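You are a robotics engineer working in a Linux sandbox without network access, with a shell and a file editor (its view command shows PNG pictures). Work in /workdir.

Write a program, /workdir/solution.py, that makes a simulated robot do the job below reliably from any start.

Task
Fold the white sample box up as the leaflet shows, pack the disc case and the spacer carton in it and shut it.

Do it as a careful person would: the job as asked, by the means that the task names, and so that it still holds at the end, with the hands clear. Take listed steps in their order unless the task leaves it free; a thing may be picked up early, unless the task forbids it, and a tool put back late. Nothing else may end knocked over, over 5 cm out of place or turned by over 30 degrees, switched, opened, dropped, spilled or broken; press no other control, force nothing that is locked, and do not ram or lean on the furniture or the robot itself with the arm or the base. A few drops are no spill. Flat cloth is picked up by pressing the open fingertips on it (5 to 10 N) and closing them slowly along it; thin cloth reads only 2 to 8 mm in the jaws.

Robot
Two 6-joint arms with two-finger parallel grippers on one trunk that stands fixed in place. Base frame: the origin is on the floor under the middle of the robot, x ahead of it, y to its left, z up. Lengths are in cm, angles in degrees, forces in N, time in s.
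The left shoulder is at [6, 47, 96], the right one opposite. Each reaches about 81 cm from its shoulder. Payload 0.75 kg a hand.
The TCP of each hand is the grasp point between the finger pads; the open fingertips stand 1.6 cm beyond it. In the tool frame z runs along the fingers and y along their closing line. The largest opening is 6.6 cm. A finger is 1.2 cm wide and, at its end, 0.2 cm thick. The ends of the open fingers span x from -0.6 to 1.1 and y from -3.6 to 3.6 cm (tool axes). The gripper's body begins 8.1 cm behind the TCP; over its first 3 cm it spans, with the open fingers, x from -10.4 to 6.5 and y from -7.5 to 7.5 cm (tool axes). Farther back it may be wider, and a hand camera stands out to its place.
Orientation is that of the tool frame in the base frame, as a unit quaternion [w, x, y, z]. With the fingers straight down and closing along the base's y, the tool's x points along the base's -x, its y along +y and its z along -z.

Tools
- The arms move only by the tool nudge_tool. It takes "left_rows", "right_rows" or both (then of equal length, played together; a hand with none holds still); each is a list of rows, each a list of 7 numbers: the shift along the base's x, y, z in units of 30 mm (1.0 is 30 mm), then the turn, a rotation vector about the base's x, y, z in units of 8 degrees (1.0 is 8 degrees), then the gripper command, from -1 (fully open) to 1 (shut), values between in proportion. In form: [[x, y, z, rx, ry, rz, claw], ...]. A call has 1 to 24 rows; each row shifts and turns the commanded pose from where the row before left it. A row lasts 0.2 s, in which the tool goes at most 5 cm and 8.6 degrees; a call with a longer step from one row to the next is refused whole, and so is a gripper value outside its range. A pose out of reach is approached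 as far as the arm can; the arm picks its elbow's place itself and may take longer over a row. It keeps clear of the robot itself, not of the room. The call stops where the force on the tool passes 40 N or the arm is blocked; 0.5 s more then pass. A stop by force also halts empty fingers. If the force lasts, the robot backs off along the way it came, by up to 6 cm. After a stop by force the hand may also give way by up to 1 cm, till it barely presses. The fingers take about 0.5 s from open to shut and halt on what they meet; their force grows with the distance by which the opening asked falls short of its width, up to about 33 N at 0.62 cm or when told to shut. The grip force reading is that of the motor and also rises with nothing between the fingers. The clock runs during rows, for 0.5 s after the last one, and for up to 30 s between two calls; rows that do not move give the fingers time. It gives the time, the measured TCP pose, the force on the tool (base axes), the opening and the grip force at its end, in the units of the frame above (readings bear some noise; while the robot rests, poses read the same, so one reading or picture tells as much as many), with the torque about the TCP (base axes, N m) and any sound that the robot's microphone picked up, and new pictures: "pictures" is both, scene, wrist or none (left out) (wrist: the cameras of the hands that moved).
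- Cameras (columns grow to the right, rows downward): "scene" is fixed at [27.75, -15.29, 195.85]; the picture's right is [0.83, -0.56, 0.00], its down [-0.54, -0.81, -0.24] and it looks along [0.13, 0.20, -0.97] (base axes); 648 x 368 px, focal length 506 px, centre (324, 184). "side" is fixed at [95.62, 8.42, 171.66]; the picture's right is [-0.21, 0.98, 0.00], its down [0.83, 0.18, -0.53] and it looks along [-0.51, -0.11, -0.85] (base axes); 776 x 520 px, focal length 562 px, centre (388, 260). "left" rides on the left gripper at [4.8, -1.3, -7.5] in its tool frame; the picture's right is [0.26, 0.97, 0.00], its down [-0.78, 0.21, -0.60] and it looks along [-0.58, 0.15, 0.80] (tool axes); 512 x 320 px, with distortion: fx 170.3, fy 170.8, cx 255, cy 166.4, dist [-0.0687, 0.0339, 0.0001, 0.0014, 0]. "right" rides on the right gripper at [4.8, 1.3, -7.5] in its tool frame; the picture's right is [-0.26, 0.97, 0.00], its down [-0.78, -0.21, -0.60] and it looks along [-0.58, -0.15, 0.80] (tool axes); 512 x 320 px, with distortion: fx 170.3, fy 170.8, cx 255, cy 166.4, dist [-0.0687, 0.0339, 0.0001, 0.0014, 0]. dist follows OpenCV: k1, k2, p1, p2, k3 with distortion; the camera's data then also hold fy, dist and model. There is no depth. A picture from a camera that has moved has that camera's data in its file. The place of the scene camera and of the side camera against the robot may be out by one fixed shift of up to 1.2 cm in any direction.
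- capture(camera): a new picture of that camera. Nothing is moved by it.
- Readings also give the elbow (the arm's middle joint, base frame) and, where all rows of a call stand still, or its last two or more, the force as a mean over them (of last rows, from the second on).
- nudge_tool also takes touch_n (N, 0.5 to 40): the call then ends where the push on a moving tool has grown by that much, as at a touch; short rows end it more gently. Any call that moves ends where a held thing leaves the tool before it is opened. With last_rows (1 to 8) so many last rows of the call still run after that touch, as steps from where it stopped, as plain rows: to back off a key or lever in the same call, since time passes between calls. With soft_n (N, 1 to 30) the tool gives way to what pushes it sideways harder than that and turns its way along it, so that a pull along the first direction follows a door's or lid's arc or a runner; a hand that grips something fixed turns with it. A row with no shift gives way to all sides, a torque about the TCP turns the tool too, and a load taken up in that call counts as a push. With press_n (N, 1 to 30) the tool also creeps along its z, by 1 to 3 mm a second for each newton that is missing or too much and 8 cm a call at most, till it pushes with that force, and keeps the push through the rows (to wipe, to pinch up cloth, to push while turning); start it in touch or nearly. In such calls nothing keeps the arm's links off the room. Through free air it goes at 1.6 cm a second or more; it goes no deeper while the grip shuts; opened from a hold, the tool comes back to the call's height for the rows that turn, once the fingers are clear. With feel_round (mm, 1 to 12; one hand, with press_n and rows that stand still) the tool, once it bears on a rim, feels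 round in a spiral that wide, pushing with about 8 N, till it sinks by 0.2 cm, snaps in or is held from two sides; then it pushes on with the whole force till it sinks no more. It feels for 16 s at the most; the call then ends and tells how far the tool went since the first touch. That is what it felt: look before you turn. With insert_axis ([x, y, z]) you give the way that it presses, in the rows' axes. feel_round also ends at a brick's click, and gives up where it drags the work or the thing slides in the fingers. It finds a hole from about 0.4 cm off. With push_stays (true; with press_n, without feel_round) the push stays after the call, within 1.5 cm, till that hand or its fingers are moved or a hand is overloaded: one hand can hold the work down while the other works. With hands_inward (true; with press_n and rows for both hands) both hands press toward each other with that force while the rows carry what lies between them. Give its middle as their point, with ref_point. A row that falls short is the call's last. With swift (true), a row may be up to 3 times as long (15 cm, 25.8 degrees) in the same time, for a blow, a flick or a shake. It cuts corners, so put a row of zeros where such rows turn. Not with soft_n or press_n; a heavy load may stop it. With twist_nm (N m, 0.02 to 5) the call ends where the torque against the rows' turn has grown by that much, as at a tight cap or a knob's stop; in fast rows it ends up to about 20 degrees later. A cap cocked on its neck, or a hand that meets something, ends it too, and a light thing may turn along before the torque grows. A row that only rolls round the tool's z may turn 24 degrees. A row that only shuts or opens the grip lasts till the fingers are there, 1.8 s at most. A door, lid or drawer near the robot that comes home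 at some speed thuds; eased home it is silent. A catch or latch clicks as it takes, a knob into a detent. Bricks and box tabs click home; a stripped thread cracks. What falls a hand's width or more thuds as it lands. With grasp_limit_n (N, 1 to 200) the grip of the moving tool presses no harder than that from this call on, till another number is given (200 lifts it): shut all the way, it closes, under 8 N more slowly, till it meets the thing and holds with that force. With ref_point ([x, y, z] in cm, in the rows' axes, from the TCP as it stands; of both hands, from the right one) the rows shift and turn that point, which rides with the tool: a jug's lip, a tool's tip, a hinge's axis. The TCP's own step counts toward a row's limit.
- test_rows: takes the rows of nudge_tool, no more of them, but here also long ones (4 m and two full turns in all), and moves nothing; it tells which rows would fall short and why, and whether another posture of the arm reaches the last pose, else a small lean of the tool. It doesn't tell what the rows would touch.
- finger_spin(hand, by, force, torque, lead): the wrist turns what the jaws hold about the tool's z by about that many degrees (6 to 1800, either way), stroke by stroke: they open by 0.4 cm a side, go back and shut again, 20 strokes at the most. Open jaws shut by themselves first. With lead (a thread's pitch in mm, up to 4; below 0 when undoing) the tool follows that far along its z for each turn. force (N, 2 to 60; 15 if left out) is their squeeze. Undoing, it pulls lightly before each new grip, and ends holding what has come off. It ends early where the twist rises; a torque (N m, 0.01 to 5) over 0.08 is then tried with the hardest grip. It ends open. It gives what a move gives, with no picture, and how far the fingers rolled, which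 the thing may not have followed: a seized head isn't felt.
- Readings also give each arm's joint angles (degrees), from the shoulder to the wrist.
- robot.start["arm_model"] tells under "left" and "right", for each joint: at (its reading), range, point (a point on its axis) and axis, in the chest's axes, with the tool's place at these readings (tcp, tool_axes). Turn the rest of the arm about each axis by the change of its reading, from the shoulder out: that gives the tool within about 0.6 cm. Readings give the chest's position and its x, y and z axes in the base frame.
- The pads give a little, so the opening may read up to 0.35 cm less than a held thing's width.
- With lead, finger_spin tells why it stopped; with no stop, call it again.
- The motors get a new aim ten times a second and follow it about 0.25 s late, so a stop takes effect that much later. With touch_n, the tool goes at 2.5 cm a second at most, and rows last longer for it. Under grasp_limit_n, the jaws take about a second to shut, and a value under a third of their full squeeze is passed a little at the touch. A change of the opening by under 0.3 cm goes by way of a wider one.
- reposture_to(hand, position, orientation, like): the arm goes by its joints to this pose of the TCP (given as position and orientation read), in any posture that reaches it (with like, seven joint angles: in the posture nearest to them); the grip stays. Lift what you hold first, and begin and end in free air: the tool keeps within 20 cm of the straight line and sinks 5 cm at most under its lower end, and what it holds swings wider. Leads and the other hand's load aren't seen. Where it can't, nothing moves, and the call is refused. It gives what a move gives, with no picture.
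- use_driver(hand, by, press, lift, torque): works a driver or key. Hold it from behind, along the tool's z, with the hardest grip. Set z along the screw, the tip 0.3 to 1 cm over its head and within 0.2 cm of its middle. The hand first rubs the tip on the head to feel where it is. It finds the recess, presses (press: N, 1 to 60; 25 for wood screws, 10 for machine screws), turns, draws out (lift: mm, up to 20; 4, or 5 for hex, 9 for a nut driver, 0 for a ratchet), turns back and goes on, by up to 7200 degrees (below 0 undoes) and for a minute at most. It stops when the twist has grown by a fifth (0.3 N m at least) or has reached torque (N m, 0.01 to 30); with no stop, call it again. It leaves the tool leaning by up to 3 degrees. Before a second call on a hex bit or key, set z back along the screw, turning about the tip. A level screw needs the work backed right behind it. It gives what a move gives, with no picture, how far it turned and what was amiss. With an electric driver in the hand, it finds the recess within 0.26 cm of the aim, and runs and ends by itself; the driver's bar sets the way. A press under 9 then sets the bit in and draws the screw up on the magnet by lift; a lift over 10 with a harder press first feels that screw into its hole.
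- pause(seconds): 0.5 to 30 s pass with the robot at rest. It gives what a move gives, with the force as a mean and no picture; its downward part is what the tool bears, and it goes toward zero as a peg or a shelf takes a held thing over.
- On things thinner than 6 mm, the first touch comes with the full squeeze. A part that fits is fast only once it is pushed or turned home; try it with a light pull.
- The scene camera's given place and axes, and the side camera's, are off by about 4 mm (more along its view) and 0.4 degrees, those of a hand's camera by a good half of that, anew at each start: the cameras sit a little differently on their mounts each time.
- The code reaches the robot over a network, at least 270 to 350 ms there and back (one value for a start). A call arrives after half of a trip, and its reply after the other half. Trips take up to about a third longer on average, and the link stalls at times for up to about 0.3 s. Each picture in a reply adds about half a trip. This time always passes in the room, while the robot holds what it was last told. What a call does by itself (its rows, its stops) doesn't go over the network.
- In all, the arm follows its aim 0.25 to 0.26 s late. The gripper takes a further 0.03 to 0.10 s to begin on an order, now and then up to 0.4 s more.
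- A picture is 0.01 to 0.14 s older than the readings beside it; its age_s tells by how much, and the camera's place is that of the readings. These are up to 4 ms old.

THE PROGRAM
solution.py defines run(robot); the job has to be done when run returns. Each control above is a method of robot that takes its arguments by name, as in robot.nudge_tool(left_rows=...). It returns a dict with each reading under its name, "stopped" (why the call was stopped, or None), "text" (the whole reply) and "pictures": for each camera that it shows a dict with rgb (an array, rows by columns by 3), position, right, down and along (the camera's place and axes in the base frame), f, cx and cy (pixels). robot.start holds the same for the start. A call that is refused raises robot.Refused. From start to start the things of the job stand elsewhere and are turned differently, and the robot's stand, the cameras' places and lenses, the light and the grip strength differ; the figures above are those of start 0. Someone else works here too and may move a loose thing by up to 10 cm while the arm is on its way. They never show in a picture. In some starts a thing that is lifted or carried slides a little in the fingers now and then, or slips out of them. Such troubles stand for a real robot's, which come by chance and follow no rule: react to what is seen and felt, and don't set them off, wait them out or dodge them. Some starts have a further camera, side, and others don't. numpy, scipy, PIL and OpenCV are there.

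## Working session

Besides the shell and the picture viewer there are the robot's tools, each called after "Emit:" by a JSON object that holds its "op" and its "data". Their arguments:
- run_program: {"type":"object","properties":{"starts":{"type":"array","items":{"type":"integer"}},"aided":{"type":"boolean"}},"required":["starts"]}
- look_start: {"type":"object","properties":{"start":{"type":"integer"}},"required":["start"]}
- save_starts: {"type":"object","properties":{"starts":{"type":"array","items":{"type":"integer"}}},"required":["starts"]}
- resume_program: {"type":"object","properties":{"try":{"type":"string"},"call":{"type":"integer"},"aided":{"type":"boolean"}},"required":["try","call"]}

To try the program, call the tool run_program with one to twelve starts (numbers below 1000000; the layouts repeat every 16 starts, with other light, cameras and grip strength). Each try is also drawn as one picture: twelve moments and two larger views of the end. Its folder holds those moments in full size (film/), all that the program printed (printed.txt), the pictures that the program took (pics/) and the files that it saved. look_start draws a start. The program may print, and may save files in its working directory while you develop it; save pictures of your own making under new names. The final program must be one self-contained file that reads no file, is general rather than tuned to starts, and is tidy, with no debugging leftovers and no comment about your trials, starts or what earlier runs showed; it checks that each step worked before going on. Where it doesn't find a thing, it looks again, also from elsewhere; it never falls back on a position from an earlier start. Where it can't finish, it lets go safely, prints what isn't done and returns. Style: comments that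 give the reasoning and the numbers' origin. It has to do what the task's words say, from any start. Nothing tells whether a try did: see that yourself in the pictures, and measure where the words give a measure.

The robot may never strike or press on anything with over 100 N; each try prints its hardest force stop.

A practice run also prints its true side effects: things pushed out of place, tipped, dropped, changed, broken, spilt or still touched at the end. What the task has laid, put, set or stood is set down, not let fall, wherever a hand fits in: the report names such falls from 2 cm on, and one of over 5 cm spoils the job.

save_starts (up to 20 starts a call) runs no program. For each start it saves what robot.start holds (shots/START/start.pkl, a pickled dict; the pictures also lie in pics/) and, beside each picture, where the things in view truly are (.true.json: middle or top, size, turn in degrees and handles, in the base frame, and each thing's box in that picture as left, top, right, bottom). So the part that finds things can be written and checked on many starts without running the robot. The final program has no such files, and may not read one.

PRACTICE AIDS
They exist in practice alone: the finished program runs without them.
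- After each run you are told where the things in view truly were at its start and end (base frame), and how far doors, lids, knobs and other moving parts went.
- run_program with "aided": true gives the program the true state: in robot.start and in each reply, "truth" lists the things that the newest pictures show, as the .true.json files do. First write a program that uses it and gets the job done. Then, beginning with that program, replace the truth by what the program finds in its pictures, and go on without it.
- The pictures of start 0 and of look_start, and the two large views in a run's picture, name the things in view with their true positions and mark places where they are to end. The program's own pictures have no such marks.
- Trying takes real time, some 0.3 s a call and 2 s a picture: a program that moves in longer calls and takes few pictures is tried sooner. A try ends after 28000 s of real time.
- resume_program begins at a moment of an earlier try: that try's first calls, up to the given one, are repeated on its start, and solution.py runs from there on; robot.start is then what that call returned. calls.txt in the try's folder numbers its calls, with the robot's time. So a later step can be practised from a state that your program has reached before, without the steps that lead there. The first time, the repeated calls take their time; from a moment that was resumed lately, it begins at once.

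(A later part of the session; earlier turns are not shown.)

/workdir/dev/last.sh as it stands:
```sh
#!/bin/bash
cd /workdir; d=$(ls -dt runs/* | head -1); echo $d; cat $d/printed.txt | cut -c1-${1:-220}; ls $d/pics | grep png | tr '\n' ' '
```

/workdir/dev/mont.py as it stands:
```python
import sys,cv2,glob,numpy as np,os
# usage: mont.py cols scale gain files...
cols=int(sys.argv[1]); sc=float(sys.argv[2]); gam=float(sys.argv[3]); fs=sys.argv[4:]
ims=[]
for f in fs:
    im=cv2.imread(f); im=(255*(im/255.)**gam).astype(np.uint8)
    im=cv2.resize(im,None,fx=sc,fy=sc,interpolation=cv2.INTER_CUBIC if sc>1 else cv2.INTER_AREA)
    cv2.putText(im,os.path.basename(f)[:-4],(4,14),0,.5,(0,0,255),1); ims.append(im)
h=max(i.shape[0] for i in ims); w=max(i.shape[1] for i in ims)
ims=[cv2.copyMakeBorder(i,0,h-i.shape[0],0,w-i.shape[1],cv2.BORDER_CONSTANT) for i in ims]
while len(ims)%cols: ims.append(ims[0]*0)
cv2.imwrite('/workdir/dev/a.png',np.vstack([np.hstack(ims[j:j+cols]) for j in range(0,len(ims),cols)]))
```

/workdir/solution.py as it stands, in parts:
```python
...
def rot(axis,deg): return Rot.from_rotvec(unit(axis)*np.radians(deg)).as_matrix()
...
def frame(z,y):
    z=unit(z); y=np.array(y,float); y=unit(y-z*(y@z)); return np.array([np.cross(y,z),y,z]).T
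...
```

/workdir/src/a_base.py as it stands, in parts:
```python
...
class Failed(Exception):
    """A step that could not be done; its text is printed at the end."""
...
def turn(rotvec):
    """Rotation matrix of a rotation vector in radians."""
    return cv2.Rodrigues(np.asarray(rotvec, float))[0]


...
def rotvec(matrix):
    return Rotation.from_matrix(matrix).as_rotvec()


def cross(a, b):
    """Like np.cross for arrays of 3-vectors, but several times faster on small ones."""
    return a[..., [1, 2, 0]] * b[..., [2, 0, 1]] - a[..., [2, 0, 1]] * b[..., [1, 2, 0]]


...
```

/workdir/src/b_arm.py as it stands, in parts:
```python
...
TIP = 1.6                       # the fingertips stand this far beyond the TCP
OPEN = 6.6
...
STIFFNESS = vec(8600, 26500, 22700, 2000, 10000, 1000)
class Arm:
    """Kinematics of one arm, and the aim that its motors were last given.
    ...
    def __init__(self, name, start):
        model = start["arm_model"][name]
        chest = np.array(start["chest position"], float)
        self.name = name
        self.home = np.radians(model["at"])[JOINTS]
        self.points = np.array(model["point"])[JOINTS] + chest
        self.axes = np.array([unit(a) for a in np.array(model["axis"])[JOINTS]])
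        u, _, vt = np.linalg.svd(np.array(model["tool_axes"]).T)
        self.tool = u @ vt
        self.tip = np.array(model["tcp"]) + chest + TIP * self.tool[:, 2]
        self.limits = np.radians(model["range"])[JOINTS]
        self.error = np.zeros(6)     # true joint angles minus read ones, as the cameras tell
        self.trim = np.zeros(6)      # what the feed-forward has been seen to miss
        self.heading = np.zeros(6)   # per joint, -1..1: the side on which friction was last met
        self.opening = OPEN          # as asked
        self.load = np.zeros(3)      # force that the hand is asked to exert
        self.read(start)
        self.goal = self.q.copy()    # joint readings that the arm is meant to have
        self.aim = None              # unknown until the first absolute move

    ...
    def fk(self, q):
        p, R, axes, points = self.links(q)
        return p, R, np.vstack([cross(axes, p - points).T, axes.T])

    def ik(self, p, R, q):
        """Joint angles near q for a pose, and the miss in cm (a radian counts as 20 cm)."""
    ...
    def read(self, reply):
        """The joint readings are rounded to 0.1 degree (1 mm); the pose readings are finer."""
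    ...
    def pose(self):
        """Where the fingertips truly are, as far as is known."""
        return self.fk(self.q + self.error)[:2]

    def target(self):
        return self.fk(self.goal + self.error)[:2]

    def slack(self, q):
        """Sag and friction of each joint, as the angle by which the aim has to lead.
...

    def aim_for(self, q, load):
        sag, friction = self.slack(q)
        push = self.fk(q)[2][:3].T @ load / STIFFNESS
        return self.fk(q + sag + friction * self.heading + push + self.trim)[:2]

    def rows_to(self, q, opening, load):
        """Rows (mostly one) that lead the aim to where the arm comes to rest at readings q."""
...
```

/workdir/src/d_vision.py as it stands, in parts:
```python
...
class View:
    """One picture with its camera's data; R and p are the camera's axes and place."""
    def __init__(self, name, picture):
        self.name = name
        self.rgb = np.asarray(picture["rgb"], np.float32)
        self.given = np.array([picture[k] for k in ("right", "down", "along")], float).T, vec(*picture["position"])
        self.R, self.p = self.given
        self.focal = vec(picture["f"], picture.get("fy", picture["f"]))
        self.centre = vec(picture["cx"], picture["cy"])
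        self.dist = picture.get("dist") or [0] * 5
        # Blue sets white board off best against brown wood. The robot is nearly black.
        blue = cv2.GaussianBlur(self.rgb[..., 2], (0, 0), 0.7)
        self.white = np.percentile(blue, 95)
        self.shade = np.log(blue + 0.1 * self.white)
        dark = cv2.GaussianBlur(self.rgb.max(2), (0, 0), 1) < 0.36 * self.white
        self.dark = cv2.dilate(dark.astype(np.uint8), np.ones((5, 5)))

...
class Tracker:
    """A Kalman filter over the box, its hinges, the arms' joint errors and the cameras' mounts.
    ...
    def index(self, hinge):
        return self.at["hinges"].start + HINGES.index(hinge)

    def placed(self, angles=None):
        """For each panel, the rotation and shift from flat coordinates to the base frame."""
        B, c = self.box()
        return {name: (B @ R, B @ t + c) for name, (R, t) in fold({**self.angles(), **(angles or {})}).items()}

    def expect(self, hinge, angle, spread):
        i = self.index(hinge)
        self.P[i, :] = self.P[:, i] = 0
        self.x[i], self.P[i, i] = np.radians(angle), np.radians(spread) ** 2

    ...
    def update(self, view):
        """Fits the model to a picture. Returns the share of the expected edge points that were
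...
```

```bash
cd /workdir; sed -i 's/self.dist = picture.get("dist") or \[0\] \* 5/self.dist = picture.get("dist", np.zeros(5))/' src/d_vision.py; python dev/t1.py
```

```text
scene (np.float64(1.0), 312) [46.94  5.33 74.17  0.05] [-0.16  0.43  0.84  0.    0.   -0.  ]
side (np.float64(0.9054726368159204), 182) [47.06  5.23 74.08  0.05] [-0.18 -0.34 -0.44  0.    0.   -0.  ]
(array([[ 0.26, -0.78, -0.58],
       [ 0.97,  0.21,  0.15],
       [ 0.  , -0.6 ,  0.8 ]]), array([ 4.72, -1.26, -9.16]))
(array([[-0.26, -0.78, -0.58],
       [ 0.97, -0.21, -0.16],
       [ 0.  , -0.6 ,  0.8 ]]), array([ 4.73,  1.22, -9.13]))
/008_left.png 0.91 163 d [-0.07  0.75 -0.32] [ 1.42 -0.52 -0.37] zero [-0.19 -0.28  0.78 -1.71 -0.57  0.34] play [-0.   -0.01  0.01 -0.03 -0.02  0.01] 0.07
/010_left.png 0.93 158 d [ 0.02 -0.04 -0.03] [ 0.05 -0.14 -0.03] zero [-0.11 -0.25  0.76 -1.8  -0.69  0.41] play [ 0.01  0.01  0.01 -0.05 -0.04  0.02] 0.06
/016_left.png 0.98 159 d [ 0.22  0.23 -0.06] [ 0.26 -0.11  0.07] zero [-0.47 -0.31  0.86 -1.85 -0.54  0.08] play [-0.01  0.06 -0.02  0.02 -0.09 -0.04] 0.04
/018_left.png 0.97 173 d [ 0.18 -0.11  0.15] [-0.23 -0.11  0.34] zero [-0.47 -0.28  0.59 -1.92 -0.3   0.25] play [-0.05  0.03 -0.08  0.04 -0.09  0.09] 0.05
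/024_left.png 1.00 126 d [-0.12 -0.21  0.04] [-0.1   0.09 -0.18] zero [-0.36 -0.25  0.46 -1.86 -0.16  0.27] play [ 0.09  0.01 -0.05  0.14 -0.01 -0.08] 0.04
/025_left.png 0.98 103 d [-0.03 -0.04 -0.01] [ 0.08 -0.06 -0.21] zero [-0.35 -0.24  0.43 -1.86 -0.13  0.22] play [ 0.1   0.02 -0.04  0.07  0.02 -0.18] 0.04
/031_left.png 0.99 90 d [-0.13 -0.22 -0.15] [-0.14  0.05 -0.33] zero [-0.27 -0.1   0.34 -1.75 -0.21  0.17] play [ 0.11  0.04  0.06  0.15 -0.19 -0.21] 0.04
/033_left.png 1.00 90 d [-0.01 -0.04  0.01] [-0.04 -0.02 -0.01] zero [-0.25 -0.07  0.31 -1.76 -0.22  0.21] play [ 0.09  0.02  0.06  0.1  -0.17 -0.15] 0.03
/039_left.png 0.93 190 d [-0.1   0.06 -0.02] [ 0.16  0.04 -0.16] zero [-0.29 -0.14  0.43 -1.84 -0.22  0.19] play [ 0.1  -0.    0.02 -0.08  0.01 -0.01] 0.06
/040_left.png 0.90 170 d [-0.11  0.04  0.04] [0.11 0.11 0.04] zero [-0.29 -0.21  0.55 -1.89 -0.25  0.23] play [ 0.14 -0.1   0.09 -0.13  0.09  0.17] 0.06
/047_left.png 0.93 116 d [-0.15  0.   -0.02] [ 0.1   0.29 -0.26] zero [-0.27 -0.16  0.49 -1.87 -0.18  0.22] play [ 0.08 -0.04  0.06  0.    0.3  -0.08] 0.05
/048_left.png 0.94 126 d [-0.02 -0.06  0.09] [-0.02 -0.04  0.14] zero [-0.21 -0.16  0.43 -1.93 -0.16  0.34] play [ 0.06 -0.12  0.07  0.05  0.23  0.04] 0.05
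/054_left.png 1.00 103 d [ 0.04  0.09 -0.01] [ 0.19 -0.09  0.03] zero [-0.21 -0.18  0.43 -1.99 -0.14  0.39] play [-0.01 -0.03  0.04 -0.16  0.18  0.09] 0.04
/056_left.png 1.00 116 d [ 0.02  0.02 -0.09] [ 0.04 -0.02 -0.11] zero [-0.22 -0.17  0.45 -1.97 -0.16  0.34] play [-0.02  0.04  0.07 -0.14  0.06 -0.03] 0.04
/062_left.png 0.86 90 d [-0.02 -0.11 -0.01] [-0.1  -0.04 -0.08] zero [-0.23 -0.15  0.4  -1.99 -0.15  0.34] play [ 0.1   0.05  0.01  0.08 -0.1  -0.06] 0.05
/064_left.png 0.85 92 d [-0.02 -0.06  0.03] [-0.03  0.05  0.07] zero [-0.25 -0.1   0.35 -1.98 -0.12  0.32] play [ 0.15 -0.01 -0.04  0.11  0.01  0.06] 0.05
/070_left.png 0.98 137 d [ 0.14 -0.06  0.15] [-0.1  -0.24 -0.04] zero [-0.26 -0.09  0.29 -2.02 -0.1   0.33] play [ 0.   -0.06 -0.13 -0.09 -0.02  0.04] 0.05
/072_left.png 0.95 142 d [0.11 0.06 0.02] [ 0.07 -0.08  0.02] zero [-0.28 -0.08  0.26 -2.03 -0.08  0.3 ] play [-0.09 -0.03 -0.15 -0.17  0.04  0.02] 0.05
/078_left.png 0.92 152 d [-0.61 -0.25 -0.23] [ 0.1   0.21 -0.21] zero [ 0.04  0.08  0.02 -2.21 -0.02  0.67] play [0.36 0.   0.35 0.16 0.03 0.13] 0.04
/080_left.png 0.94 160 d [-0.05 -0.01 -0.02] [ 0.09 -0.12 -0.06] zero [ 0.12  0.09 -0.03 -2.3   0.01  0.81] play [0.37 0.01 0.41 0.01 0.03 0.16] 0.04
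/086_left.png 0.98 101 d [ 0.03  0.07 -0.09] [ 0.14 -0.06 -0.06] zero [ 0.11  0.13 -0.06 -2.32  0.01  0.8 ] play [ 0.01  0.02  0.07 -0.12  0.01 -0.03] 0.03
/087_left.png 0.98 112 d [-0.   -0.03 -0.  ] [-0.09  0.03 -0.01] zero [ 0.11  0.16 -0.09 -2.31  0.02  0.79] play [ 0.01  0.03  0.08 -0.   -0.03 -0.07] 0.03
/093_left.png 1.00 120 d [0.17 0.03 0.09] [-0.01 -0.35  0.15] zero [ 0.11  0.16 -0.09 -2.31 -0.02  0.78] play [-0.05 -0.04 -0.06 -0.07 -0.23 -0.03] 0.04
/094_left.png 0.99 129 d [ 0.09  0.06 -0.01] [ 0.08 -0.13  0.18] zero [ 0.1   0.17 -0.09 -2.31 -0.05  0.78] play [-0.06 -0.02 -0.04 -0.06 -0.33  0.01] 0.04
102_right.png 0.92 239 d [-0.54  0.41 -0.51] [-3.72 -4.32  6.24] zero [ 2.29  0.15 -0.47 -6.2  -1.45 -0.42] play [ 0.02  0.   -0.01 -0.13 -0.04 -0.02] 0.08
103_right.png 0.94 245 d [ 0.07  0.02 -0.01] [-0.1  -0.19 -0.03] zero [ 2.34  0.15 -0.5  -6.34 -1.54 -0.29] play [ 0.03  0.03 -0.05 -0.14 -0.13 -0.01] 0.06
109_right.png 0.98 290 d [ 0.04  0.09 -0.05] [-0.37 -0.16  0.35] zero [ 2.4   0.31 -0.76 -6.92 -1.5   0.03] play [ 0.11  0.07 -0.11 -0.27  0.07  0.08] 0.07
110_right.png 0.96 284 d [-0.09  0.05 -0.03] [-0.15  0.15  0.16] zero [ 2.44  0.31 -0.78 -7.06 -1.42  0.14] play [ 0.15  0.08 -0.14 -0.21  0.23  0.07] 0.06
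116_right.png 0.93 217 d [-0.01 -0.14 -0.12] [-0.18  0.41  0.27] zero [ 2.26  0.4  -0.79 -6.65 -1.24 -0.41] play [-0.04  0.08 -0.09  0.01  0.27 -0.16] 0.07
118_right.png 0.93 229 d [ 0.06 -0.03 -0.06] [-0.05  0.01 -0.09] zero [ 2.23  0.45 -0.83 -6.65 -1.2  -0.44] play [-0.06  0.11 -0.07 -0.04  0.2  -0.06] 0.07
123_right.png 0.97 238 d [0.07 0.1  0.08] [ 0.26 -0.25  0.24] zero [ 2.21  0.48 -0.87 -6.55 -1.2  -0.61] play [-0.01  0.   -0.07  0.21 -0.02 -0.34] 0.07
125_right.png 0.97 231 d [ 0.02  0.01 -0.02] [ 0.09 -0.03 -0.03] zero [ 2.21  0.49 -0.86 -6.51 -1.23 -0.65] play [-0.02  0.03 -0.06  0.27 -0.07 -0.36] 0.07
130_right.png 0.95 212 d [ 0.01 -0.05 -0.1 ] [-0.26  0.05  0.05] zero [ 2.18  0.56 -0.94 -6.5  -1.15 -0.71] play [ 0.01  0.05 -0.02 -0.26  0.04  0.14] 0.06
131_right.png 0.98 202 d [-0.05  0.07 -0.04] [0.09 0.02 0.11] zero [ 2.18  0.56 -0.9  -6.45 -1.19 -0.77] play [ 0.07  0.08 -0.02 -0.07 -0.02 -0.02] 0.06
137_right.png 0.95 106 d [0.   0.03 0.05] [ 0.18 -0.02  0.17] zero [ 2.16  0.59 -0.93 -6.39 -1.19 -0.88] play [ 0.01 -0.    0.    0.14  0.04 -0.25] 0.05
138_right.png 0.93 111 d [-0.05  0.01 -0.  ] [-0.02  0.04  0.2 ] zero [ 2.16  0.59 -0.93 -6.38 -1.18 -0.92] play [ 0.02 -0.02  0.02  0.16  0.11 -0.39] 0.04
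144_right.png 0.97 78 d [-0.04  0.01 -0.02] [-0.05  0.01  0.15] zero [ 2.16  0.59 -0.91 -6.37 -1.2  -0.95] play [ 0.04 -0.01  0.03  0.12  0.12 -0.39] 0.05
145_right.png 0.98 109 d [-0.02  0.   -0.04] [-0.01  0.05 -0.07] zero [ 2.16  0.59 -0.91 -6.38 -1.2  -0.94] play [ 0.06  0.02  0.05  0.09  0.08 -0.25] 0.05
151_right.png 0.93 235 d [ 0.26 -0.03 -0.11] [ 0.12 -0.22 -0.4 ] zero [ 2.11  0.59 -0.81 -6.31 -1.31 -1.02] play [-0.09  0.16 -0.08  0.05 -0.29 -0.07] 0.07
152_right.png 0.90 199 d [ 0.02 -0.04  0.05] [ 0.    0.09 -0.07] zero [ 2.09  0.57 -0.78 -6.3  -1.3  -1.02] play [-0.13  0.12 -0.11  0.06 -0.16 -0.01] 0.07
158_right.png 0.97 260 d [0.04 0.15 0.  ] [ 0.01 -0.04  0.07] zero [ 2.1   0.67 -0.91 -6.36 -1.26 -1.01] play [ 0.08  0.13 -0.19 -0.01 -0.04  0.12] 0.07
159_right.png 0.97 262 d [ 0.03 -0.09  0.01] [-0.11  0.    0.05] zero [ 2.08  0.67 -0.89 -6.38 -1.27 -1.03] play [-0.01  0.05 -0.18 -0.17  0.11  0.12] 0.06
165_right.png 0.96 188 d [ 0.04  0.05 -0.03] [-0.02 -0.2  -0.13] zero [ 2.09  0.65 -0.84 -6.39 -1.32 -1.  ] play [ 0.07  0.06 -0.09 -0.19 -0.2   0.18] 0.06
166_right.png 0.94 177 d [-0.05  0.05 -0.07] [-0.04 -0.09  0.1 ] zero [ 2.1   0.65 -0.81 -6.39 -1.36 -1.01] play [ 0.13  0.1  -0.06 -0.2  -0.24  0.1 ] 0.06
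171_right.png 0.99 182 d [-0.08  0.03 -0.07] [0.11 0.23 0.34] zero [ 2.06  0.59 -0.62 -6.3  -1.46 -1.16] play [ 0.07  0.07 -0.05  0.15 -0.13 -0.23] 0.06
173_right.png 0.97 212 d [-0.14  0.14 -0.06] [-0.03 -0.16  0.25] zero [ 2.07  0.48 -0.34 -6.3  -1.62 -1.2 ] play [ 0.28  0.13 -0.1  -0.01 -0.2  -0.14] 0.06
178_right.png 0.94 217 d [0.11 0.09 0.01] [ 0.03  0.09 -0.14] zero [ 2.04  0.57 -0.49 -6.34 -1.54 -1.21] play [ 0.    0.12 -0.19  0.01  0.04  0.14] 0.06
179_right.png 0.97 230 d [0.07 0.04 0.03] [ 0.09 -0.07 -0.22] zero [ 2.04  0.59 -0.52 -6.34 -1.55 -1.21] play [ 0.01  0.1  -0.19  0.01 -0.12  0.3 ] 0.06
[47.56  4.52 73.76  0.05] {'front': np.float64(0.05617807276751444), 'top': np.float64(-0.11433935897236834), 'inner': np.float64(-0.15124936959018667), 'back': np.float64(-0.0460256004270523), 'lid': np.float64(-0.27603422999745864), 'tuck': np.float64(-0.04063277054057383), 'right side': np.float64(-0.47933650279800777), 'right front ear': np.float64(-0.1293433485104705), 'right back ear': np.float64(-0.27520848686017346), 'right wing': np.float64(0.15942143471649042), 'left side': np.float64(-0.16232228551027839), 'left front ear': np.float64(0.1429046602948601), 'left back ear': np.float64(-0.1338811015290611), 'left wing': np.float64(0.18857724757673114)} [ 0.02 -0.03 -0.01 -0.    0.   -0.  ] [-0.02  0.01  0.    0.    0.    0.  ]
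```

```bash
cd /workdir; python - <<'E'
s=open('src/b_arm.py').read()
s=s.replace("""        self.trim = np.zeros(6)      # what the feed-forward has been seen to miss
""","""        self.trim = np.zeros((2, 6))  # what the feed-forward has missed, going down and going up
""")
s=s.replace("""        return self.fk(q + sag + friction * self.heading + push + self.trim)[:2]
""","""        return self.fk(q + sag + friction * self.heading + push + (self.trim * self.sides()).sum(0))[:2]

    def sides(self):
        return np.array([1 - self.heading, 1 + self.heading]) / 2

    def learn(self):
        \"\"\"After a move in free air: adjusts the feed-forward so that the next aim hits the goal.\"\"\"
        miss = self.goal - self.q
        self.trim = np.clip(self.trim + 0.9 * miss * self.sides(), -0.03, 0.03)
        self.heading = np.where(np.abs(miss) > np.radians(0.06), np.sign(miss), self.heading)
""")
open('src/b_arm.py','w').write(s)
E
cat > src/e_rig.py <<'E'

# ---------------------------------------------------------------- moving

class Rig:
    """Both arms, the cameras and the tracker."""

    def __init__(self, robot):
        self.robot = robot
        self.arms = {hand: Arm(hand, robot.start) for hand in HANDS}
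        self.tracker = Tracker(self.arms)
        self.reply = robot.start

    def take(self, reply):
        self.reply = reply
        for hand, arm in self.arms.items():
            arm.read(reply)
            self.tracker.age(hand)

    def swing(self, hand, q):
        """Goes by the joints to readings q. This also makes the aim known again."""
        arm = self.arms[hand]
        arm.heading = np.sign(q - arm.q)
        arm.goal, arm.load = q, np.zeros(3)
        arm.aim = p, R = arm.aim_for(q, arm.load)
        x, y, z, w = Rotation.from_matrix(R).as_quat().tolist()
        self.take(self.robot.reposture_to(hand=hand, position=(p - TIP * R[:, 2]).tolist(), orientation=[w, x, y, z],
                                          like=np.insert(np.degrees(q), 2, 0).tolist()))

    def rows(self, hand, way, step=2.0):
        """Rows along waypoints (place, axes, opening, load); None keeps a value as it is."""
        arm, rows = self.arms[hand], []
        for point in way:
            now = (*arm.target(), arm.opening, arm.load)
            p, R, opening, load = (b if a is None else a for a, b in zip([*point, None, None, None], now))
            spin = rotvec(R @ now[1].T)
            n = int(max(np.linalg.norm(p - now[0]) / step, np.degrees(np.linalg.norm(spin)) / min(7, 3.5 * step))) + 1
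            for s in np.arange(1, n + 1) / n:
                q, miss = arm.ik(now[0] + s * (p - now[0]), turn(s * spin) @ now[1], arm.goal + arm.error)
                if miss > 0.3:
                    raise Failed("a pose is out of the %s arm's reach" % hand)
                rows += arm.rows_to(q - arm.error, now[2] + s * (opening - now[2]), now[3] + s * (load - now[3]))
        return rows

    def play(self, rows, **options):
        """Plays rows for one or both hands; the shorter list is filled with standing rows."""
        n = max(len(r) for r in rows.values())
        rows = {hand: r + [[0] * 6 + r[-1][6:]] * (n - len(r)) for hand, r in rows.items()}
        for i in range(0, n, 24):
            self.take(self.robot.nudge_tool(**{hand + "_rows": r[i:i + 24] for hand, r in rows.items()}, **options))
            if self.reply["stopped"]:
                raise Failed("the arm was stopped: " + self.reply["stopped"])

    def move(self, hand, *way, step=2.0, **options):
        self.play({hand: self.rows(hand, way, step)}, **options)

    def settle(self, hand, p=None, R=None, within=0.1):
        """Brings a hand in free air to rest at its target."""
        arm = self.arms[hand]
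        p0, R0 = arm.target()
        p, R = p0 if p is None else p, R0 if R is None else R
        if np.linalg.norm(p - p0) > 0.02 or np.linalg.norm(R - R0) > 0.002:
            self.move(hand, (p, R))
        for _ in range(4):
            if np.linalg.norm(arm.pose()[0] - p) < within:
                break
            arm.learn()
            self.move(hand, (p, R))

    def look(self, camera):
        view = View(camera, self.robot.capture(camera=camera)["pictures"][camera])
        self.fit = self.tracker.update(view)
        return view

E
cat > dev/devlib.py <<'E'

# ================================================================ development only
import pickle, base64, zlib, time
np.set_printoptions(precision=2,suppress=True,linewidth=220)
TN={'front wall':'front','wall top':'top','inner wall':'inner','back wall':'back','lid flap':'tuck','left lid wing':'left wing','right lid wing':'right wing'}
def short(n):
    n=n.replace('white sample box','box').replace('box ',''); return TN.get(n,n)
class Spy:
    """Wraps the robot: keeps truth, counts calls, logs."""
    def __init__(s,robot):
        s.robot=robot; s.start=robot.start; s.Refused=robot.Refused; s.T={}; s.n=0; s.L=[]; s.rig=None; s.note(robot.start)
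    def note(s,r):
        for t in r.get('truth') or []: s.T[short(t['name'])]=t
    def __getattr__(s,name):
        f=getattr(s.robot,name)
        def g(**kw):
            r=f(**kw); s.n+=1; s.note(r)
            if name!='capture':
                extra=[x for x in r['text'].split('\n') if not x.startswith(('left_','right_','chest','t:','right joints','left joints'))]
                if extra: print('   #%d'%s.n,' | '.join(extra)[:260])
                if s.rig: s.L.append(dict(n=s.n,name=name,r={k:v for k,v in r.items() if k not in('pictures','text','truth')},hands=[h for h in HANDS if h+'_rows' in kw or kw.get('hand')==h],
                    arms={h:dict(aim=a.aim,goal=a.goal,heading=a.heading,load=a.load,error=a.error) for h,a in s.rig.arms.items()}))
            return r
        return g
    def dump(s): pickle.dump((s.start.get('arm_model'),s.L),open('log.pkl','wb'))
    def angles(s): return {k:t['now'] for k,t in s.T.items() if 'now' in t}
def fmt(d,lim=0.7): return ' '.join('%s=%.0f'%(''.join(w[0] for w in k.split()).upper() if ' ' in k else k,v) for k,v in d.items() if abs(v)>lim)
def W(g,*p):
    B,c=g.tracker.box(); return c+B@vec(*p)
def inbox(g,p):
    B,c=g.tracker.box(); return (p-c)@B
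def rep(g,h,tag=''):
    a=g.arms[h]; B,c=g.tracker.box(); p,R=a.pose(); T=g.robot.T.get('box')
    print('#%d'%g.robot.n,tag,h[0],'tip',inbox(g,p),'miss',(p-a.target()[0])@B,'F',(a.force@B).round(1),'gap',a.gap,g.reply[h+'_grip_force'],fmt(g.robot.angles()),T and (T['centre'][:2],T['yaw'],T['tilt']))
def truth_angles(g,sd=1.):
    for k,v in g.robot.angles().items():
        if k in HINGES: g.tracker.expect(k,v,sd if abs(v)>.5 else .2)
def truth_box(g):
    T=g.robot.T['box']; g.tracker.x[:4]=[*T['centre'][:2],74,np.radians(T['yaw'])]
def draw(g,view,name):
    im=view.rgb[...,::-1].astype('u1'); im=cv2.resize(im,None,fx=2,fy=2,interpolation=cv2.INTER_CUBIC); uv,found,_=g.tracker.last
    for u,f in zip(uv,found): cv2.circle(im,(int(u[0]*2+1),int(u[1]*2+1)),1,(0,200,0) if f else (0,0,255),-1)
    cv2.imwrite(name+'.jpg',im)
def save(g,name):
    r=g.robot; g.robot=None; blob=pickle.dumps((g.__dict__,r.n,r.T)); g.robot=r; open('state_%s.pkl'%name,'wb').write(blob); print('STATE',name,'call',r.n)
E
cat > dev/build.sh <<'E'
#!/bin/bash
cd /workdir; cat src/[a-y]_*.py dev/devlib.py ${1:-dev/e.py} > solution.py; python -m pyflakes solution.py 2>/dev/null; python -c "import ast;ast.parse(open('solution.py').read())"
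E
chmod +x dev/build.sh
cat > dev/e.py <<'E'
def run(robot):
    spy=Spy(robot); g=Rig(spy); spy.rig=g; rng=np.random.default_rng(0)
    DOWN=frame([0,0,-1],[0,1,0])
    for h,s in(('left',1),('right',-1)):
        a=g.arms[h]; q,m=a.ik(vec(35,s*30,95),DOWN,a.q); g.swing(h,q); print(np.degrees(a.goal-a.q))
    for h,s in(('left',1),('right',-1)):
        a=g.arms[h]
        R=rot(EX,-s*25)@DOWN
        g.move(h,(vec(38,s*8,88),R),step=4)
        for d in(-3,3):
            g.move(h,(a.target()[0]+[0,0,d],)); print('moved',d,np.degrees(a.goal-a.q),a.pose()[0]-a.target()[0],a.force)
            for w in(.5,1,2,4,8):
                g.take(spy.pause(seconds=w)); print(' pause',w,np.degrees(a.goal-a.q),a.pose()[0]-a.target()[0],a.force)
        for k in range(14):
            p=vec(rng.uniform(30,46),s*rng.uniform(0,25),rng.uniform(82,92))
            R=rot(EY,rng.uniform(-30,10))@rot(EX,-s*rng.uniform(10,40))@rot(EZ,-s*rng.uniform(0,120))@DOWN
            g.move(h,(p,R),step=4); out=[]
            for j in range(2):
                p=p+rng.uniform(-1.5,1.5,3); g.move(h,(p,R))
                for i in range(3):
                    out.append(np.linalg.norm(a.pose()[0]-p)); a.learn(); g.move(h,(p,R))
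                out.append(np.linalg.norm(a.pose()[0]-p))
            print(np.array(out),np.degrees(a.trim).ravel())
        g.move(h,(vec(35,s*30,95),DOWN),step=4)
    spy.dump()
E
dev/build.sh
```

```text
(no output)
```

Emit:
{"op": "run_program", "data": {"starts": [9], "aided": true}}

```text
start 9: the program crashed; ended at 47 s after 15 calls; force stops 0; side effects: none; picture: runs/009_start9/film.png
truly, at the start (base frame, cm): white sample box middle [39.9, 0.0, 74.1], turned -7.0 degrees; disc case middle [37.9, -31.0, 75.1], turned -148.0 degrees; white sample box inside top [39.9, 0.2, 74.3], turned -7.0 degrees; spacer carton middle [52.0, -32.1, 75.1], turned -54.0 degrees; white sample box left side middle [28.3, 1.5, 74.1], turned to -0.0 degrees (shut 90.0, open 0.0); white sample box back wall middle [41.3, 11.7, 74.1], turned to -0.0 degrees (shut 90.0, open 0.0); white sample box left back ear middle [29.7, 13.0, 74.1], turned to 0.0 degrees (shut 90.0, open 0.0); white sample box front wall middle [38.5, -11.6, 74.1], turned to -0.0 degrees (shut 90.0, open 0.0); white sample box left front ear middle [26.9, -10.2, 74.1], turned to -0.0 degrees (shut 90.0, open 0.0); white sample box right side middle [51.5, -1.4, 74.1], turned to 0.0 degrees (shut 90.0, open 0.0); white sample box wall top middle [38.1, -14.5, 74.1], turned to -0.0 degrees (shut 90.0, open 0.0); white sample box right back ear middle [52.9, 10.2, 74.1], turned to 0.0 degrees (shut 90.0, open 0.0); white sample box inner wall middle [37.8, -17.3, 74.1], turned to -0.0 degrees (shut 90.0, open 0.0); white sample box lid middle [42.7, 22.8, 74.1], turned to 0.0 degrees (shut 90.0, open 0.0); white sample box left lid wing middle [32.1, 24.4, 74.1], turned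 to 0.0 degrees (shut 90.0, open 0.0); white sample box right front ear middle [50.1, -13.0, 74.1], turned to -0.0 degrees (shut 90.0, open 0.0)
truly, at the end (base frame, cm): white sample box middle [39.9, 0.0, 74.1], turned -7.0 degrees; disc case middle [37.9, -31.0, 75.1], turned -148.0 degrees; white sample box inside top [39.9, 0.2, 74.3], turned -7.0 degrees; spacer carton middle [52.0, -32.1, 75.1], turned -54.0 degrees; white sample box back wall middle [41.3, 11.7, 74.1], turned to -0.0 degrees (shut 90.0, open 0.0); white sample box left back ear middle [29.7, 13.0, 74.1], turned to 0.0 degrees (shut 90.0, open 0.0); white sample box left side middle [28.3, 1.5, 74.1], turned to -0.0 degrees (shut 90.0, open 0.0); white sample box right back ear middle [52.9, 10.2, 74.1], turned to 0.0 degrees (shut 90.0, open 0.0); white sample box lid middle [42.7, 22.8, 74.1], turned to 0.0 degrees (shut 90.0, open 0.0); white sample box right side middle [51.5, -1.4, 74.1], turned to 0.0 degrees (shut 90.0, open 0.0); white sample box left lid wing middle [32.1, 24.4, 74.1], turned to 0.0 degrees (shut 90.0, open 0.0); white sample box front wall middle [38.5, -11.6, 74.1], turned to -0.0 degrees (shut 90.0, open 0.0); white sample box right lid wing middle [53.3, 21.9, 74.1], turned to 0.0 degrees (shut 90.0, open 0.0); white sample box inner wall middle [37.8, -17.3, 74.1], turned to -0.0 degrees (shut 90.0, open 0.0); white sample box left front ear middle [26.9, -10.2, 74.1], turned to -0.0 degrees (shut 90.0, open 0.0); white sample box wall top middle [38.1, -14.5, 74.1], turned to -0.0 degrees (shut 90.0, open 0.0)
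truly, parts that move: white sample box left side turns from 90 (shut) to 0 (open) degrees: -0 at the start, -0 to -0 on the way, -0 at the end; white sample box back wall turns from 90 (shut) to 0 (open) degrees: -0 at the start, -0 to -0 on the way, -0 at the end; white sample box left back ear turns from 90 (shut) to 0 (open) degrees: 0 at the start, 0 to 0 on the way, 0 at the end; white sample box front wall turns from 90 (shut) to 0 (open) degrees: -0 at the start, -0 to -0 on the way, -0 at the end; white sample box left front ear turns from 90 (shut) to 0 (open) degrees: -0 at the start, -0 to -0 on the way, -0 at the end; white sample box right side turns from 90 (shut) to 0 (open) degrees: 0 at the start, 0 to 0 on the way, 0 at the end; white sample box wall top turns from 90 (shut) to 0 (open) degrees: -0 at the start, -0 to -0 on the way, -0 at the end; white sample box right back ear turns from 90 (shut) to 0 (open) degrees: 0 at the start, 0 to 0 on the way, 0 at the end
[ 0.05 -0.1  -0.03  0.    0.12  0.05]
[ 0.05  0.01  0.12 -0.33 -0.22 -0.07]
moved -3 [-0.17 -0.04 -0.16 -0.25 -0.14  0.35] [-0.27 -0.06 -0.11] [ 0.8 -0.1  1.3]
 pause 0.5 [-0.17 -0.05 -0.22 -0.28 -0.08  0.4 ] [-0.28 -0.05 -0.14] [-0.4 -0.4  1.9]
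 pause 1 [-0.17 -0.04 -0.35 -0.33  0.05  0.36] [-0.3  -0.02 -0.19] [ 0.2 -0.6  1.5]
 pause 2 [-0.17 -0.1  -0.38 -0.37  0.12  0.41] [-0.3  -0.02 -0.25] [-0.2 -0.3  0.4]
 pause 4 [-0.16 -0.17 -0.39 -0.31  0.04  0.37] [-0.33  0.03 -0.33] [-0.3  0.   0.1]
 pause 8 [-0.09 -0.22 -0.56 -0.48  0.12  0.49] [-0.36  0.1  -0.44] [-0.2 -0.6  0. ]
moved 3 [-0.05  0.23 -0.04  0.2  -0.1  -0.1 ] [-0.04  0.02  0.15] [ 0.  -0.4 -2.9]
 pause 0.5 [-0.08  0.31 -0.06  0.3  -0.05 -0.19] [-0.02  0.02  0.2 ] [ 0.2 -0.7 -1.9]
 pause 1 [-0.04  0.24  0.2   0.27 -0.35 -0.11] [ 0.   -0.01  0.27] [ 0.7  0.2 -2.6]
 pause 2 [-0.08  0.32  0.29  0.41 -0.38 -0.26] [ 0.02 -0.04  0.37] [-0.2  0.2 -2.9]
 pause 4 [-0.16  0.45  0.35  0.5  -0.31 -0.29] [ 0.05 -0.11  0.52] [ 0.1 -0.2 -1.8]
 pause 8 [-0.1   0.6   0.44  0.39 -0.35 -0.22] [ 0.11 -0.14  0.71] [ 1.3 -0.5 -0.7]
Traceback (most recent call last):
  File "solution.py", line 659, in run
    g.move(h,(p,R),step=4); out=[]
    ~~~~~~^^^^^^^^^^^^^^^^
  File "solution.py", line 578, in move
    self.play({hand: self.rows(hand, way, step)}, **options)
                     ~~~~~~~~~^^^^^^^^^^^^^^^^^
  File "solution.py", line 564, in rows
    raise Failed("a pose is out of the %s arm's reach" % hand)
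<run_path>.Failed: a pose is out of the left arm's reach
```

```bash
cd /workdir; dev/last.sh
```

```text
runs/009_start9
[ 0.05 -0.1  -0.03  0.    0.12  0.05]
[ 0.05  0.01  0.12 -0.33 -0.22 -0.07]
moved -3 [-0.17 -0.04 -0.16 -0.25 -0.14  0.35] [-0.27 -0.06 -0.11] [ 0.8 -0.1  1.3]
 pause 0.5 [-0.17 -0.05 -0.22 -0.28 -0.08  0.4 ] [-0.28 -0.05 -0.14] [-0.4 -0.4  1.9]
 pause 1 [-0.17 -0.04 -0.35 -0.33  0.05  0.36] [-0.3  -0.02 -0.19] [ 0.2 -0.6  1.5]
 pause 2 [-0.17 -0.1  -0.38 -0.37  0.12  0.41] [-0.3  -0.02 -0.25] [-0.2 -0.3  0.4]
 pause 4 [-0.16 -0.17 -0.39 -0.31  0.04  0.37] [-0.33  0.03 -0.33] [-0.3  0.   0.1]
 pause 8 [-0.09 -0.22 -0.56 -0.48  0.12  0.49] [-0.36  0.1  -0.44] [-0.2 -0.6  0. ]
moved 3 [-0.05  0.23 -0.04  0.2  -0.1  -0.1 ] [-0.04  0.02  0.15] [ 0.  -0.4 -2.9]
 pause 0.5 [-0.08  0.31 -0.06  0.3  -0.05 -0.19] [-0.02  0.02  0.2 ] [ 0.2 -0.7 -1.9]
 pause 1 [-0.04  0.24  0.2   0.27 -0.35 -0.11] [ 0.   -0.01  0.27] [ 0.7  0.2 -2.6]
 pause 2 [-0.08  0.32  0.29  0.41 -0.38 -0.26] [ 0.02 -0.04  0.37] [-0.2  0.2 -2.9]
 pause 4 [-0.16  0.45  0.35  0.5  -0.31 -0.29] [ 0.05 -0.11  0.52] [ 0.1 -0.2 -1.8]
 pause 8 [-0.1   0.6   0.44  0.39 -0.35 -0.22] [ 0.11 -0.14  0.71] [ 1.3 -0.5 -0.7]
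Traceback (most recent call last):
  File "solution.py", line 659, in run
    g.move(h,(p,R),step=4); out=[]
    ~~~~~~^^^^^^^^^^^^^^^^
  File "solution.py", line 578, in move
    self.play({hand: self.rows(hand, way, step)}, **options)
                     ~~~~~~~~~^^^^^^^^^^^^^^^^^
  File "solution.py", line 564, in rows
    raise Failed("a pose is out of the %s arm's reach" % hand)
<run_path>.Failed: a pose is out of the left arm's reach
000_left.png 000_right.png 000_scene.png 000_side.png 
```

```bash
cd /workdir; python - <<'E'
s=open('src/b_arm.py').read()
s=s.replace("""        self.opening = OPEN          # as asked
""","""        self.came = np.zeros(6)      # the heading with which the last move ended
        self.opening = OPEN          # as asked
""")
a=s.index("    def aim_for"); 
s=s[:a]+'''    @staticmethod
    def sides(heading):
        return np.array([1 - heading, 1 + heading]) / 2

    def aim_for(self, q, load):
        sag, friction = self.slack(q)
        push = self.fk(q)[2][:3].T @ load / STIFFNESS
        return self.fk(q + sag + friction * self.heading + push + (self.trim * self.sides(self.heading)).sum(0))[:2]

    def learn(self):
        """After a move in free air: adjusts the feed-forward by what the arm has missed."""
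        miss = self.goal - self.q
        self.trim = np.clip(self.trim + 0.7 * miss * self.sides(self.came) * np.abs(self.came), -0.02, 0.02)

    def rows_to(self, q, opening, load):
        """Rows (mostly one) that lead the aim to where the arm comes to rest at readings q."""
        self.heading = np.clip(self.heading + (q - self.goal) / np.radians(0.08), -1, 1)
        self.goal, self.opening, self.load = q, opening, load
        (p0, R0), (p1, R1) = self.aim, self.aim_for(q, load)
        self.aim = p1, R1
        shift = (p1 - TIP * R1[:, 2]) - (p0 - TIP * R0[:, 2])
        spin = np.degrees(rotvec(R1 @ R0.T))
        n = int(max(np.linalg.norm(shift) / 4.9, np.linalg.norm(spin) / 8.5)) + 1
        claw = float(np.clip(1 - 2 * opening / OPEN, -1, 1))
        return [[*map(float, shift / 3 / n), *map(float, spin / 8 / n), claw]] * n

    def rows_to_rest(self):
        """A joint whose aim stays at the edge of its friction creeps on by 1 mm a second. So
        the aim waits one row for the arm to arrive and then returns to the middle."""
        rows = self.rows_to(self.goal, self.opening, self.load)
        self.came, self.heading = self.heading, np.zeros(6)
        return rows + self.rows_to(self.goal, self.opening, self.load)

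'''
open('src/b_arm.py','w').write(s)
s=open('src/e_rig.py').read()
s=s.replace("""        return rows

    def play""","""        return rows + arm.rows_to_rest()

    def play""")
s=s.replace("""            arm.learn()
            self.move(hand, (p, R))
""","""            arm.learn()
            arm.goal = arm.q.copy()
            self.move(hand, (p, R))
""")
open('src/e_rig.py','w').write(s)
E
cat > dev/e.py <<'E'
DOWN=frame([0,0,-1],[0,1,0])
def straddle(g,h,flap,along,lean,flip,press=15,grip=8,steps=(3,6,10,15,20,28,36)):
    a=g.arms[h]; spy=g.robot; L=5.05
    def hf():
        par,hinge,out,_=PANELS[flap]; R,t=g.tracker.placed()[par]; o=R@out; return R@hinge+t+cross(o,EZ)*along,o,cross(o,EZ)
    def pose(phi,gap,lift=0,ain=1.15):
        H,o,t=hf(); R=rot(t,phi)@rot(o,lean)@frame(-EZ,flip*o); I=H-ain*o+EZ*(0.15+lift)
        y=R[:,1]*flip; low=R[:,0]*0.6*np.sign(-R[2,0]) if abs(lean)>1 else 0*EZ
        return I+y*gap/2-low,R
    p,R=pose(-2.6,6.7,8); q,m=a.ik(p,R,a.q); g.swing(h,q); g.settle(h); v=g.look(h); print(g.fit)
    g.settle(h,*pose(-2.6,6.7,4)); v=g.look(h); print(g.fit); rep(g,h)
    g.settle(h,*pose(-2.6,6.7,.8)); v=g.look(h); print(g.fit); draw(g,v,'v_'+h); rep(g,h)
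    g.settle(h,*pose(-2.6,6.7,.6)); rep(g,h,'ready')
    g.move(h,pose(-2.6,6.7),(None,None,None,-press*EZ),step=.4); rep(g,h,'down'); v=g.look(h); print(g.fit);rep(g,h,'down')
    g.move(h,(*pose(-2.6,6.2),5.2),(),(),(),grasp_limit_n=grip); rep(g,h,'shut'); g.look(h)
    for phi in steps:
        f=np.radians(phi); d=1.15*np.cos(f)+np.sqrt(L*L-(1.15*np.sin(f))**2)
        g.move(h,(*pose(phi,d),d-1),step=1); rep(g,h,'phi %d'%phi)
    spy.capture(camera=h)
    g.move(h,(None,None,6.6),(),()); rep(g,h,'open')
    g.move(h,(*pose(steps[-1],6.6),6.6,0*EZ),(a.target()[0]-7*a.target()[1][:,2],)); rep(g,h,'away'); truth_angles(g)
    g.take(spy.pause(seconds=5)); rep(g,h,'wait'); v=g.look(h); print(g.fit); draw(g,v,'w_'+h)
def run(robot):
    spy=Spy(robot); g=Rig(spy); spy.rig=g; rng=np.random.default_rng(0); truth_box(g)
    try:
        for h,s in(('left',1),('right',-1)):
            a=g.arms[h]; q,m=a.ik(vec(35,s*30,95),DOWN,a.q); g.swing(h,q)
        g.look('scene'); print(g.fit)
        straddle(g,'left','left side',0,0,1)
        g.move('left',(vec(35,35,95),DOWN),step=4)
        straddle(g,'right','right side',0,25,1)
    finally: spy.dump()
E
dev/build.sh
```

```text
(no output)
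```

Emit:
{"op": "run_program", "data": {"starts": [9], "aided": true}}

```text
start 9: the program crashed; ended at 29 s after 22 calls; force stops 0; side effects: flatbox is still touched; picture: runs/010_start9/film.png
truly, at the start (base frame, cm): white sample box middle [39.9, 0.0, 74.1], turned -7.0 degrees; disc case middle [37.9, -31.0, 75.1], turned -148.0 degrees; white sample box inside top [39.9, 0.2, 74.3], turned -7.0 degrees; spacer carton middle [52.0, -32.1, 75.1], turned -54.0 degrees; white sample box left side middle [28.3, 1.5, 74.1], turned to -0.0 degrees (shut 90.0, open 0.0); white sample box back wall middle [41.3, 11.7, 74.1], turned to -0.0 degrees (shut 90.0, open 0.0); white sample box left back ear middle [29.7, 13.0, 74.1], turned to 0.0 degrees (shut 90.0, open 0.0); white sample box front wall middle [38.5, -11.6, 74.1], turned to -0.0 degrees (shut 90.0, open 0.0); white sample box left front ear middle [26.9, -10.2, 74.1], turned to -0.0 degrees (shut 90.0, open 0.0); white sample box right side middle [51.5, -1.4, 74.1], turned to 0.0 degrees (shut 90.0, open 0.0); white sample box wall top middle [38.1, -14.5, 74.1], turned to -0.0 degrees (shut 90.0, open 0.0); white sample box right back ear middle [52.9, 10.2, 74.1], turned to 0.0 degrees (shut 90.0, open 0.0); white sample box inner wall middle [37.8, -17.3, 74.1], turned to -0.0 degrees (shut 90.0, open 0.0); white sample box lid middle [42.7, 22.8, 74.1], turned to 0.0 degrees (shut 90.0, open 0.0); white sample box left lid wing middle [32.1, 24.4, 74.1], turned to 0.0 degrees (shut 90.0, open 0.0); white sample box right front ear middle [50.1, -13.0, 74.1], turned to -0.0 degrees (shut 90.0, open 0.0)
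truly, at the end (base frame, cm): white sample box middle [39.9, 0.1, 74.1], turned -7.0 degrees; disc case middle [37.9, -31.0, 75.1], turned -148.0 degrees; white sample box inside top [39.9, 0.2, 74.3], turned -7.0 degrees; spacer carton middle [52.0, -32.1, 75.1], turned -54.0 degrees; white sample box left side middle [28.3, 1.5, 74.2], turned to 0.0 degrees (shut 90.0, open 0.0); white sample box left front ear middle [26.9, -10.2, 74.2], turned to 0.0 degrees (shut 90.0, open 0.0); white sample box left back ear middle [29.7, 13.1, 74.2], turned to 0.0 degrees (shut 90.0, open 0.0); white sample box front wall middle [38.5, -11.6, 74.2], turned to 0.0 degrees (shut 90.0, open 0.0); white sample box back wall middle [41.3, 11.7, 74.2], turned to 0.0 degrees (shut 90.0, open 0.0); white sample box wall top middle [38.1, -14.5, 74.2], turned to -0.0 degrees (shut 90.0, open 0.0); white sample box inner wall middle [37.8, -17.3, 74.2], turned to -0.0 degrees (shut 90.0, open 0.0); white sample box right side middle [51.5, -1.4, 74.2], turned to -0.0 degrees (shut 90.0, open 0.0); white sample box left lid wing middle [32.1, 24.4, 74.2], turned to 0.0 degrees (shut 90.0, open 0.0); white sample box lid middle [42.7, 22.8, 74.2], turned to -0.0 degrees (shut 90.0, open 0.0); white sample box right front ear middle [50.1, -13.0, 74.2], turned to -0.0 degrees (shut 90.0, open 0.0); white sample box right back ear middle [52.9, 10.2, 74.2], turned to 0.0 degrees (shut 90.0, open 0.0)
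truly, parts that move: white sample box left side turns from 90 (shut) to 0 (open) degrees: -0 at the start, -0 to -0 on the way, 0 at the end; white sample box back wall turns from 90 (shut) to 0 (open) degrees: -0 at the start, -0 to -0 on the way, 0 at the end; white sample box left back ear turns from 90 (shut) to 0 (open) degrees: 0 at the start, 0 to 0 on the way, 0 at the end; white sample box front wall turns from 90 (shut) to 0 (open) degrees: -0 at the start, -0 to -0 on the way, 0 at the end; white sample box left front ear turns from 90 (shut) to 0 (open) degrees: -0 at the start, -0 to -0 on the way, 0 at the end; white sample box right side turns from 90 (shut) to 0 (open) degrees: 0 at the start, 0 to 0 on the way, -0 at the end; white sample box wall top turns from 90 (shut) to 0 (open) degrees: -0 at the start, -0 to -0 on the way, -0 at the end; white sample box right back ear turns from 90 (shut) to 0 (open) degrees: 0 at the start, 0 to 0 on the way, 0 at the end
(np.float64(0.9724137931034482), 282)
(np.float64(0.9215686274509803), 94)
(np.float64(0.8545454545454545), 94)
#10  l tip [-11.42  -0.05   4.08] miss [-0.05 -0.02 -0.08] F [-1.8 -0.  -0.9] gap 6.61 0.1  ([39.9, 0.0], -7.0, 0)
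(np.float64(0.9191919191919192), 91)
#16  l tip [-11.31  -0.01   0.85] miss [ 0.13 -0.11  0.04] F [ 1.1 -0.7 -1.4] gap 6.61 0.0  ([39.9, 0.0], -7.0, 0)
#20 ready l tip [-11.39   0.01   0.67] miss [-0.05  0.01 -0.07] F [ 1.2 -2.4 -0.9] gap 6.61 0.1  ([39.9, 0.0], -7.0, 0)
#21 down l tip [-11.44   0.13  -0.26] miss [-0.1   0.13 -0.41] F [ 2.  -2.5  7.1] gap 6.61 0.1  ([39.9, 0.0], -7.0, 0)
(np.float64(0.9108910891089109), 92)
#22 down l tip [-11.47   0.2   -0.32] miss [-0.1   0.13 -0.41] F [ 2.  -2.5  7.1] gap 6.61 0.1  ([39.9, 0.1], -7.0, 0)
Traceback (most recent call last):
  File "solution.py", line 680, in run
    straddle(g,'left','left side',0,0,1)
    ~~~~~~~~^^^^^^^^^^^^^^^^^^^^^^^^^^^^
  File "solution.py", line 666, in straddle
    g.move(h,(*pose(-2.6,6.2),5.2),(),(),(),grasp_limit_n=grip); rep(g,h,'shut'); g.look(h)
    ~~~~~~^^^^^^^^^^^^^^^^^^^^^^^^^^^^^^^^^^^^^^^^^^^^^^^^^^^^^
  File "solution.py", line 586, in move
    self.play({hand: self.rows(hand, way, step)}, **options)
                     ~~~~~~~~~^^^^^^^^^^^^^^^^^
  File "solution.py", line 566, in rows
    p, R, opening, load = (b if a is None else a for a, b in zip([*point, None, None, None], now))
    ^^^^^^^^^^^^^^^^^^^
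ValueError: not enough values to unpack (expected 4, got 3)
```

```bash
cd /workdir; sed -i 's/zip(\[\*point, None, None, None\], now)/zip([*point] + [None] * 4, now)/' src/e_rig.py; dev/build.sh; ls runs/010*/pics | grep png; python dev/mont.py 2 1.5 0.8 runs/010*/pics/016_left.png runs/010*/pics/022_left.png
```

```text
000_left.png
000_right.png
000_scene.png
000_side.png
003_scene.png
006_left.png
011_left.png
018_left.png
026_left.png[ WARN:0@0.008] global loadsave.cpp:275 findDecoder imread_('runs/010*/pics/016_left.png'): can't open/read file: check file path/integrity
Traceback (most recent call last):
  File "/workdir/dev/mont.py", line 6, in <module>
    im=cv2.imread(f); im=(255*(im/255.)**gam).astype(np.uint8)
                               ~~^~~~~
TypeError: unsupported operand type(s) for /: 'NoneType' and 'float'
```

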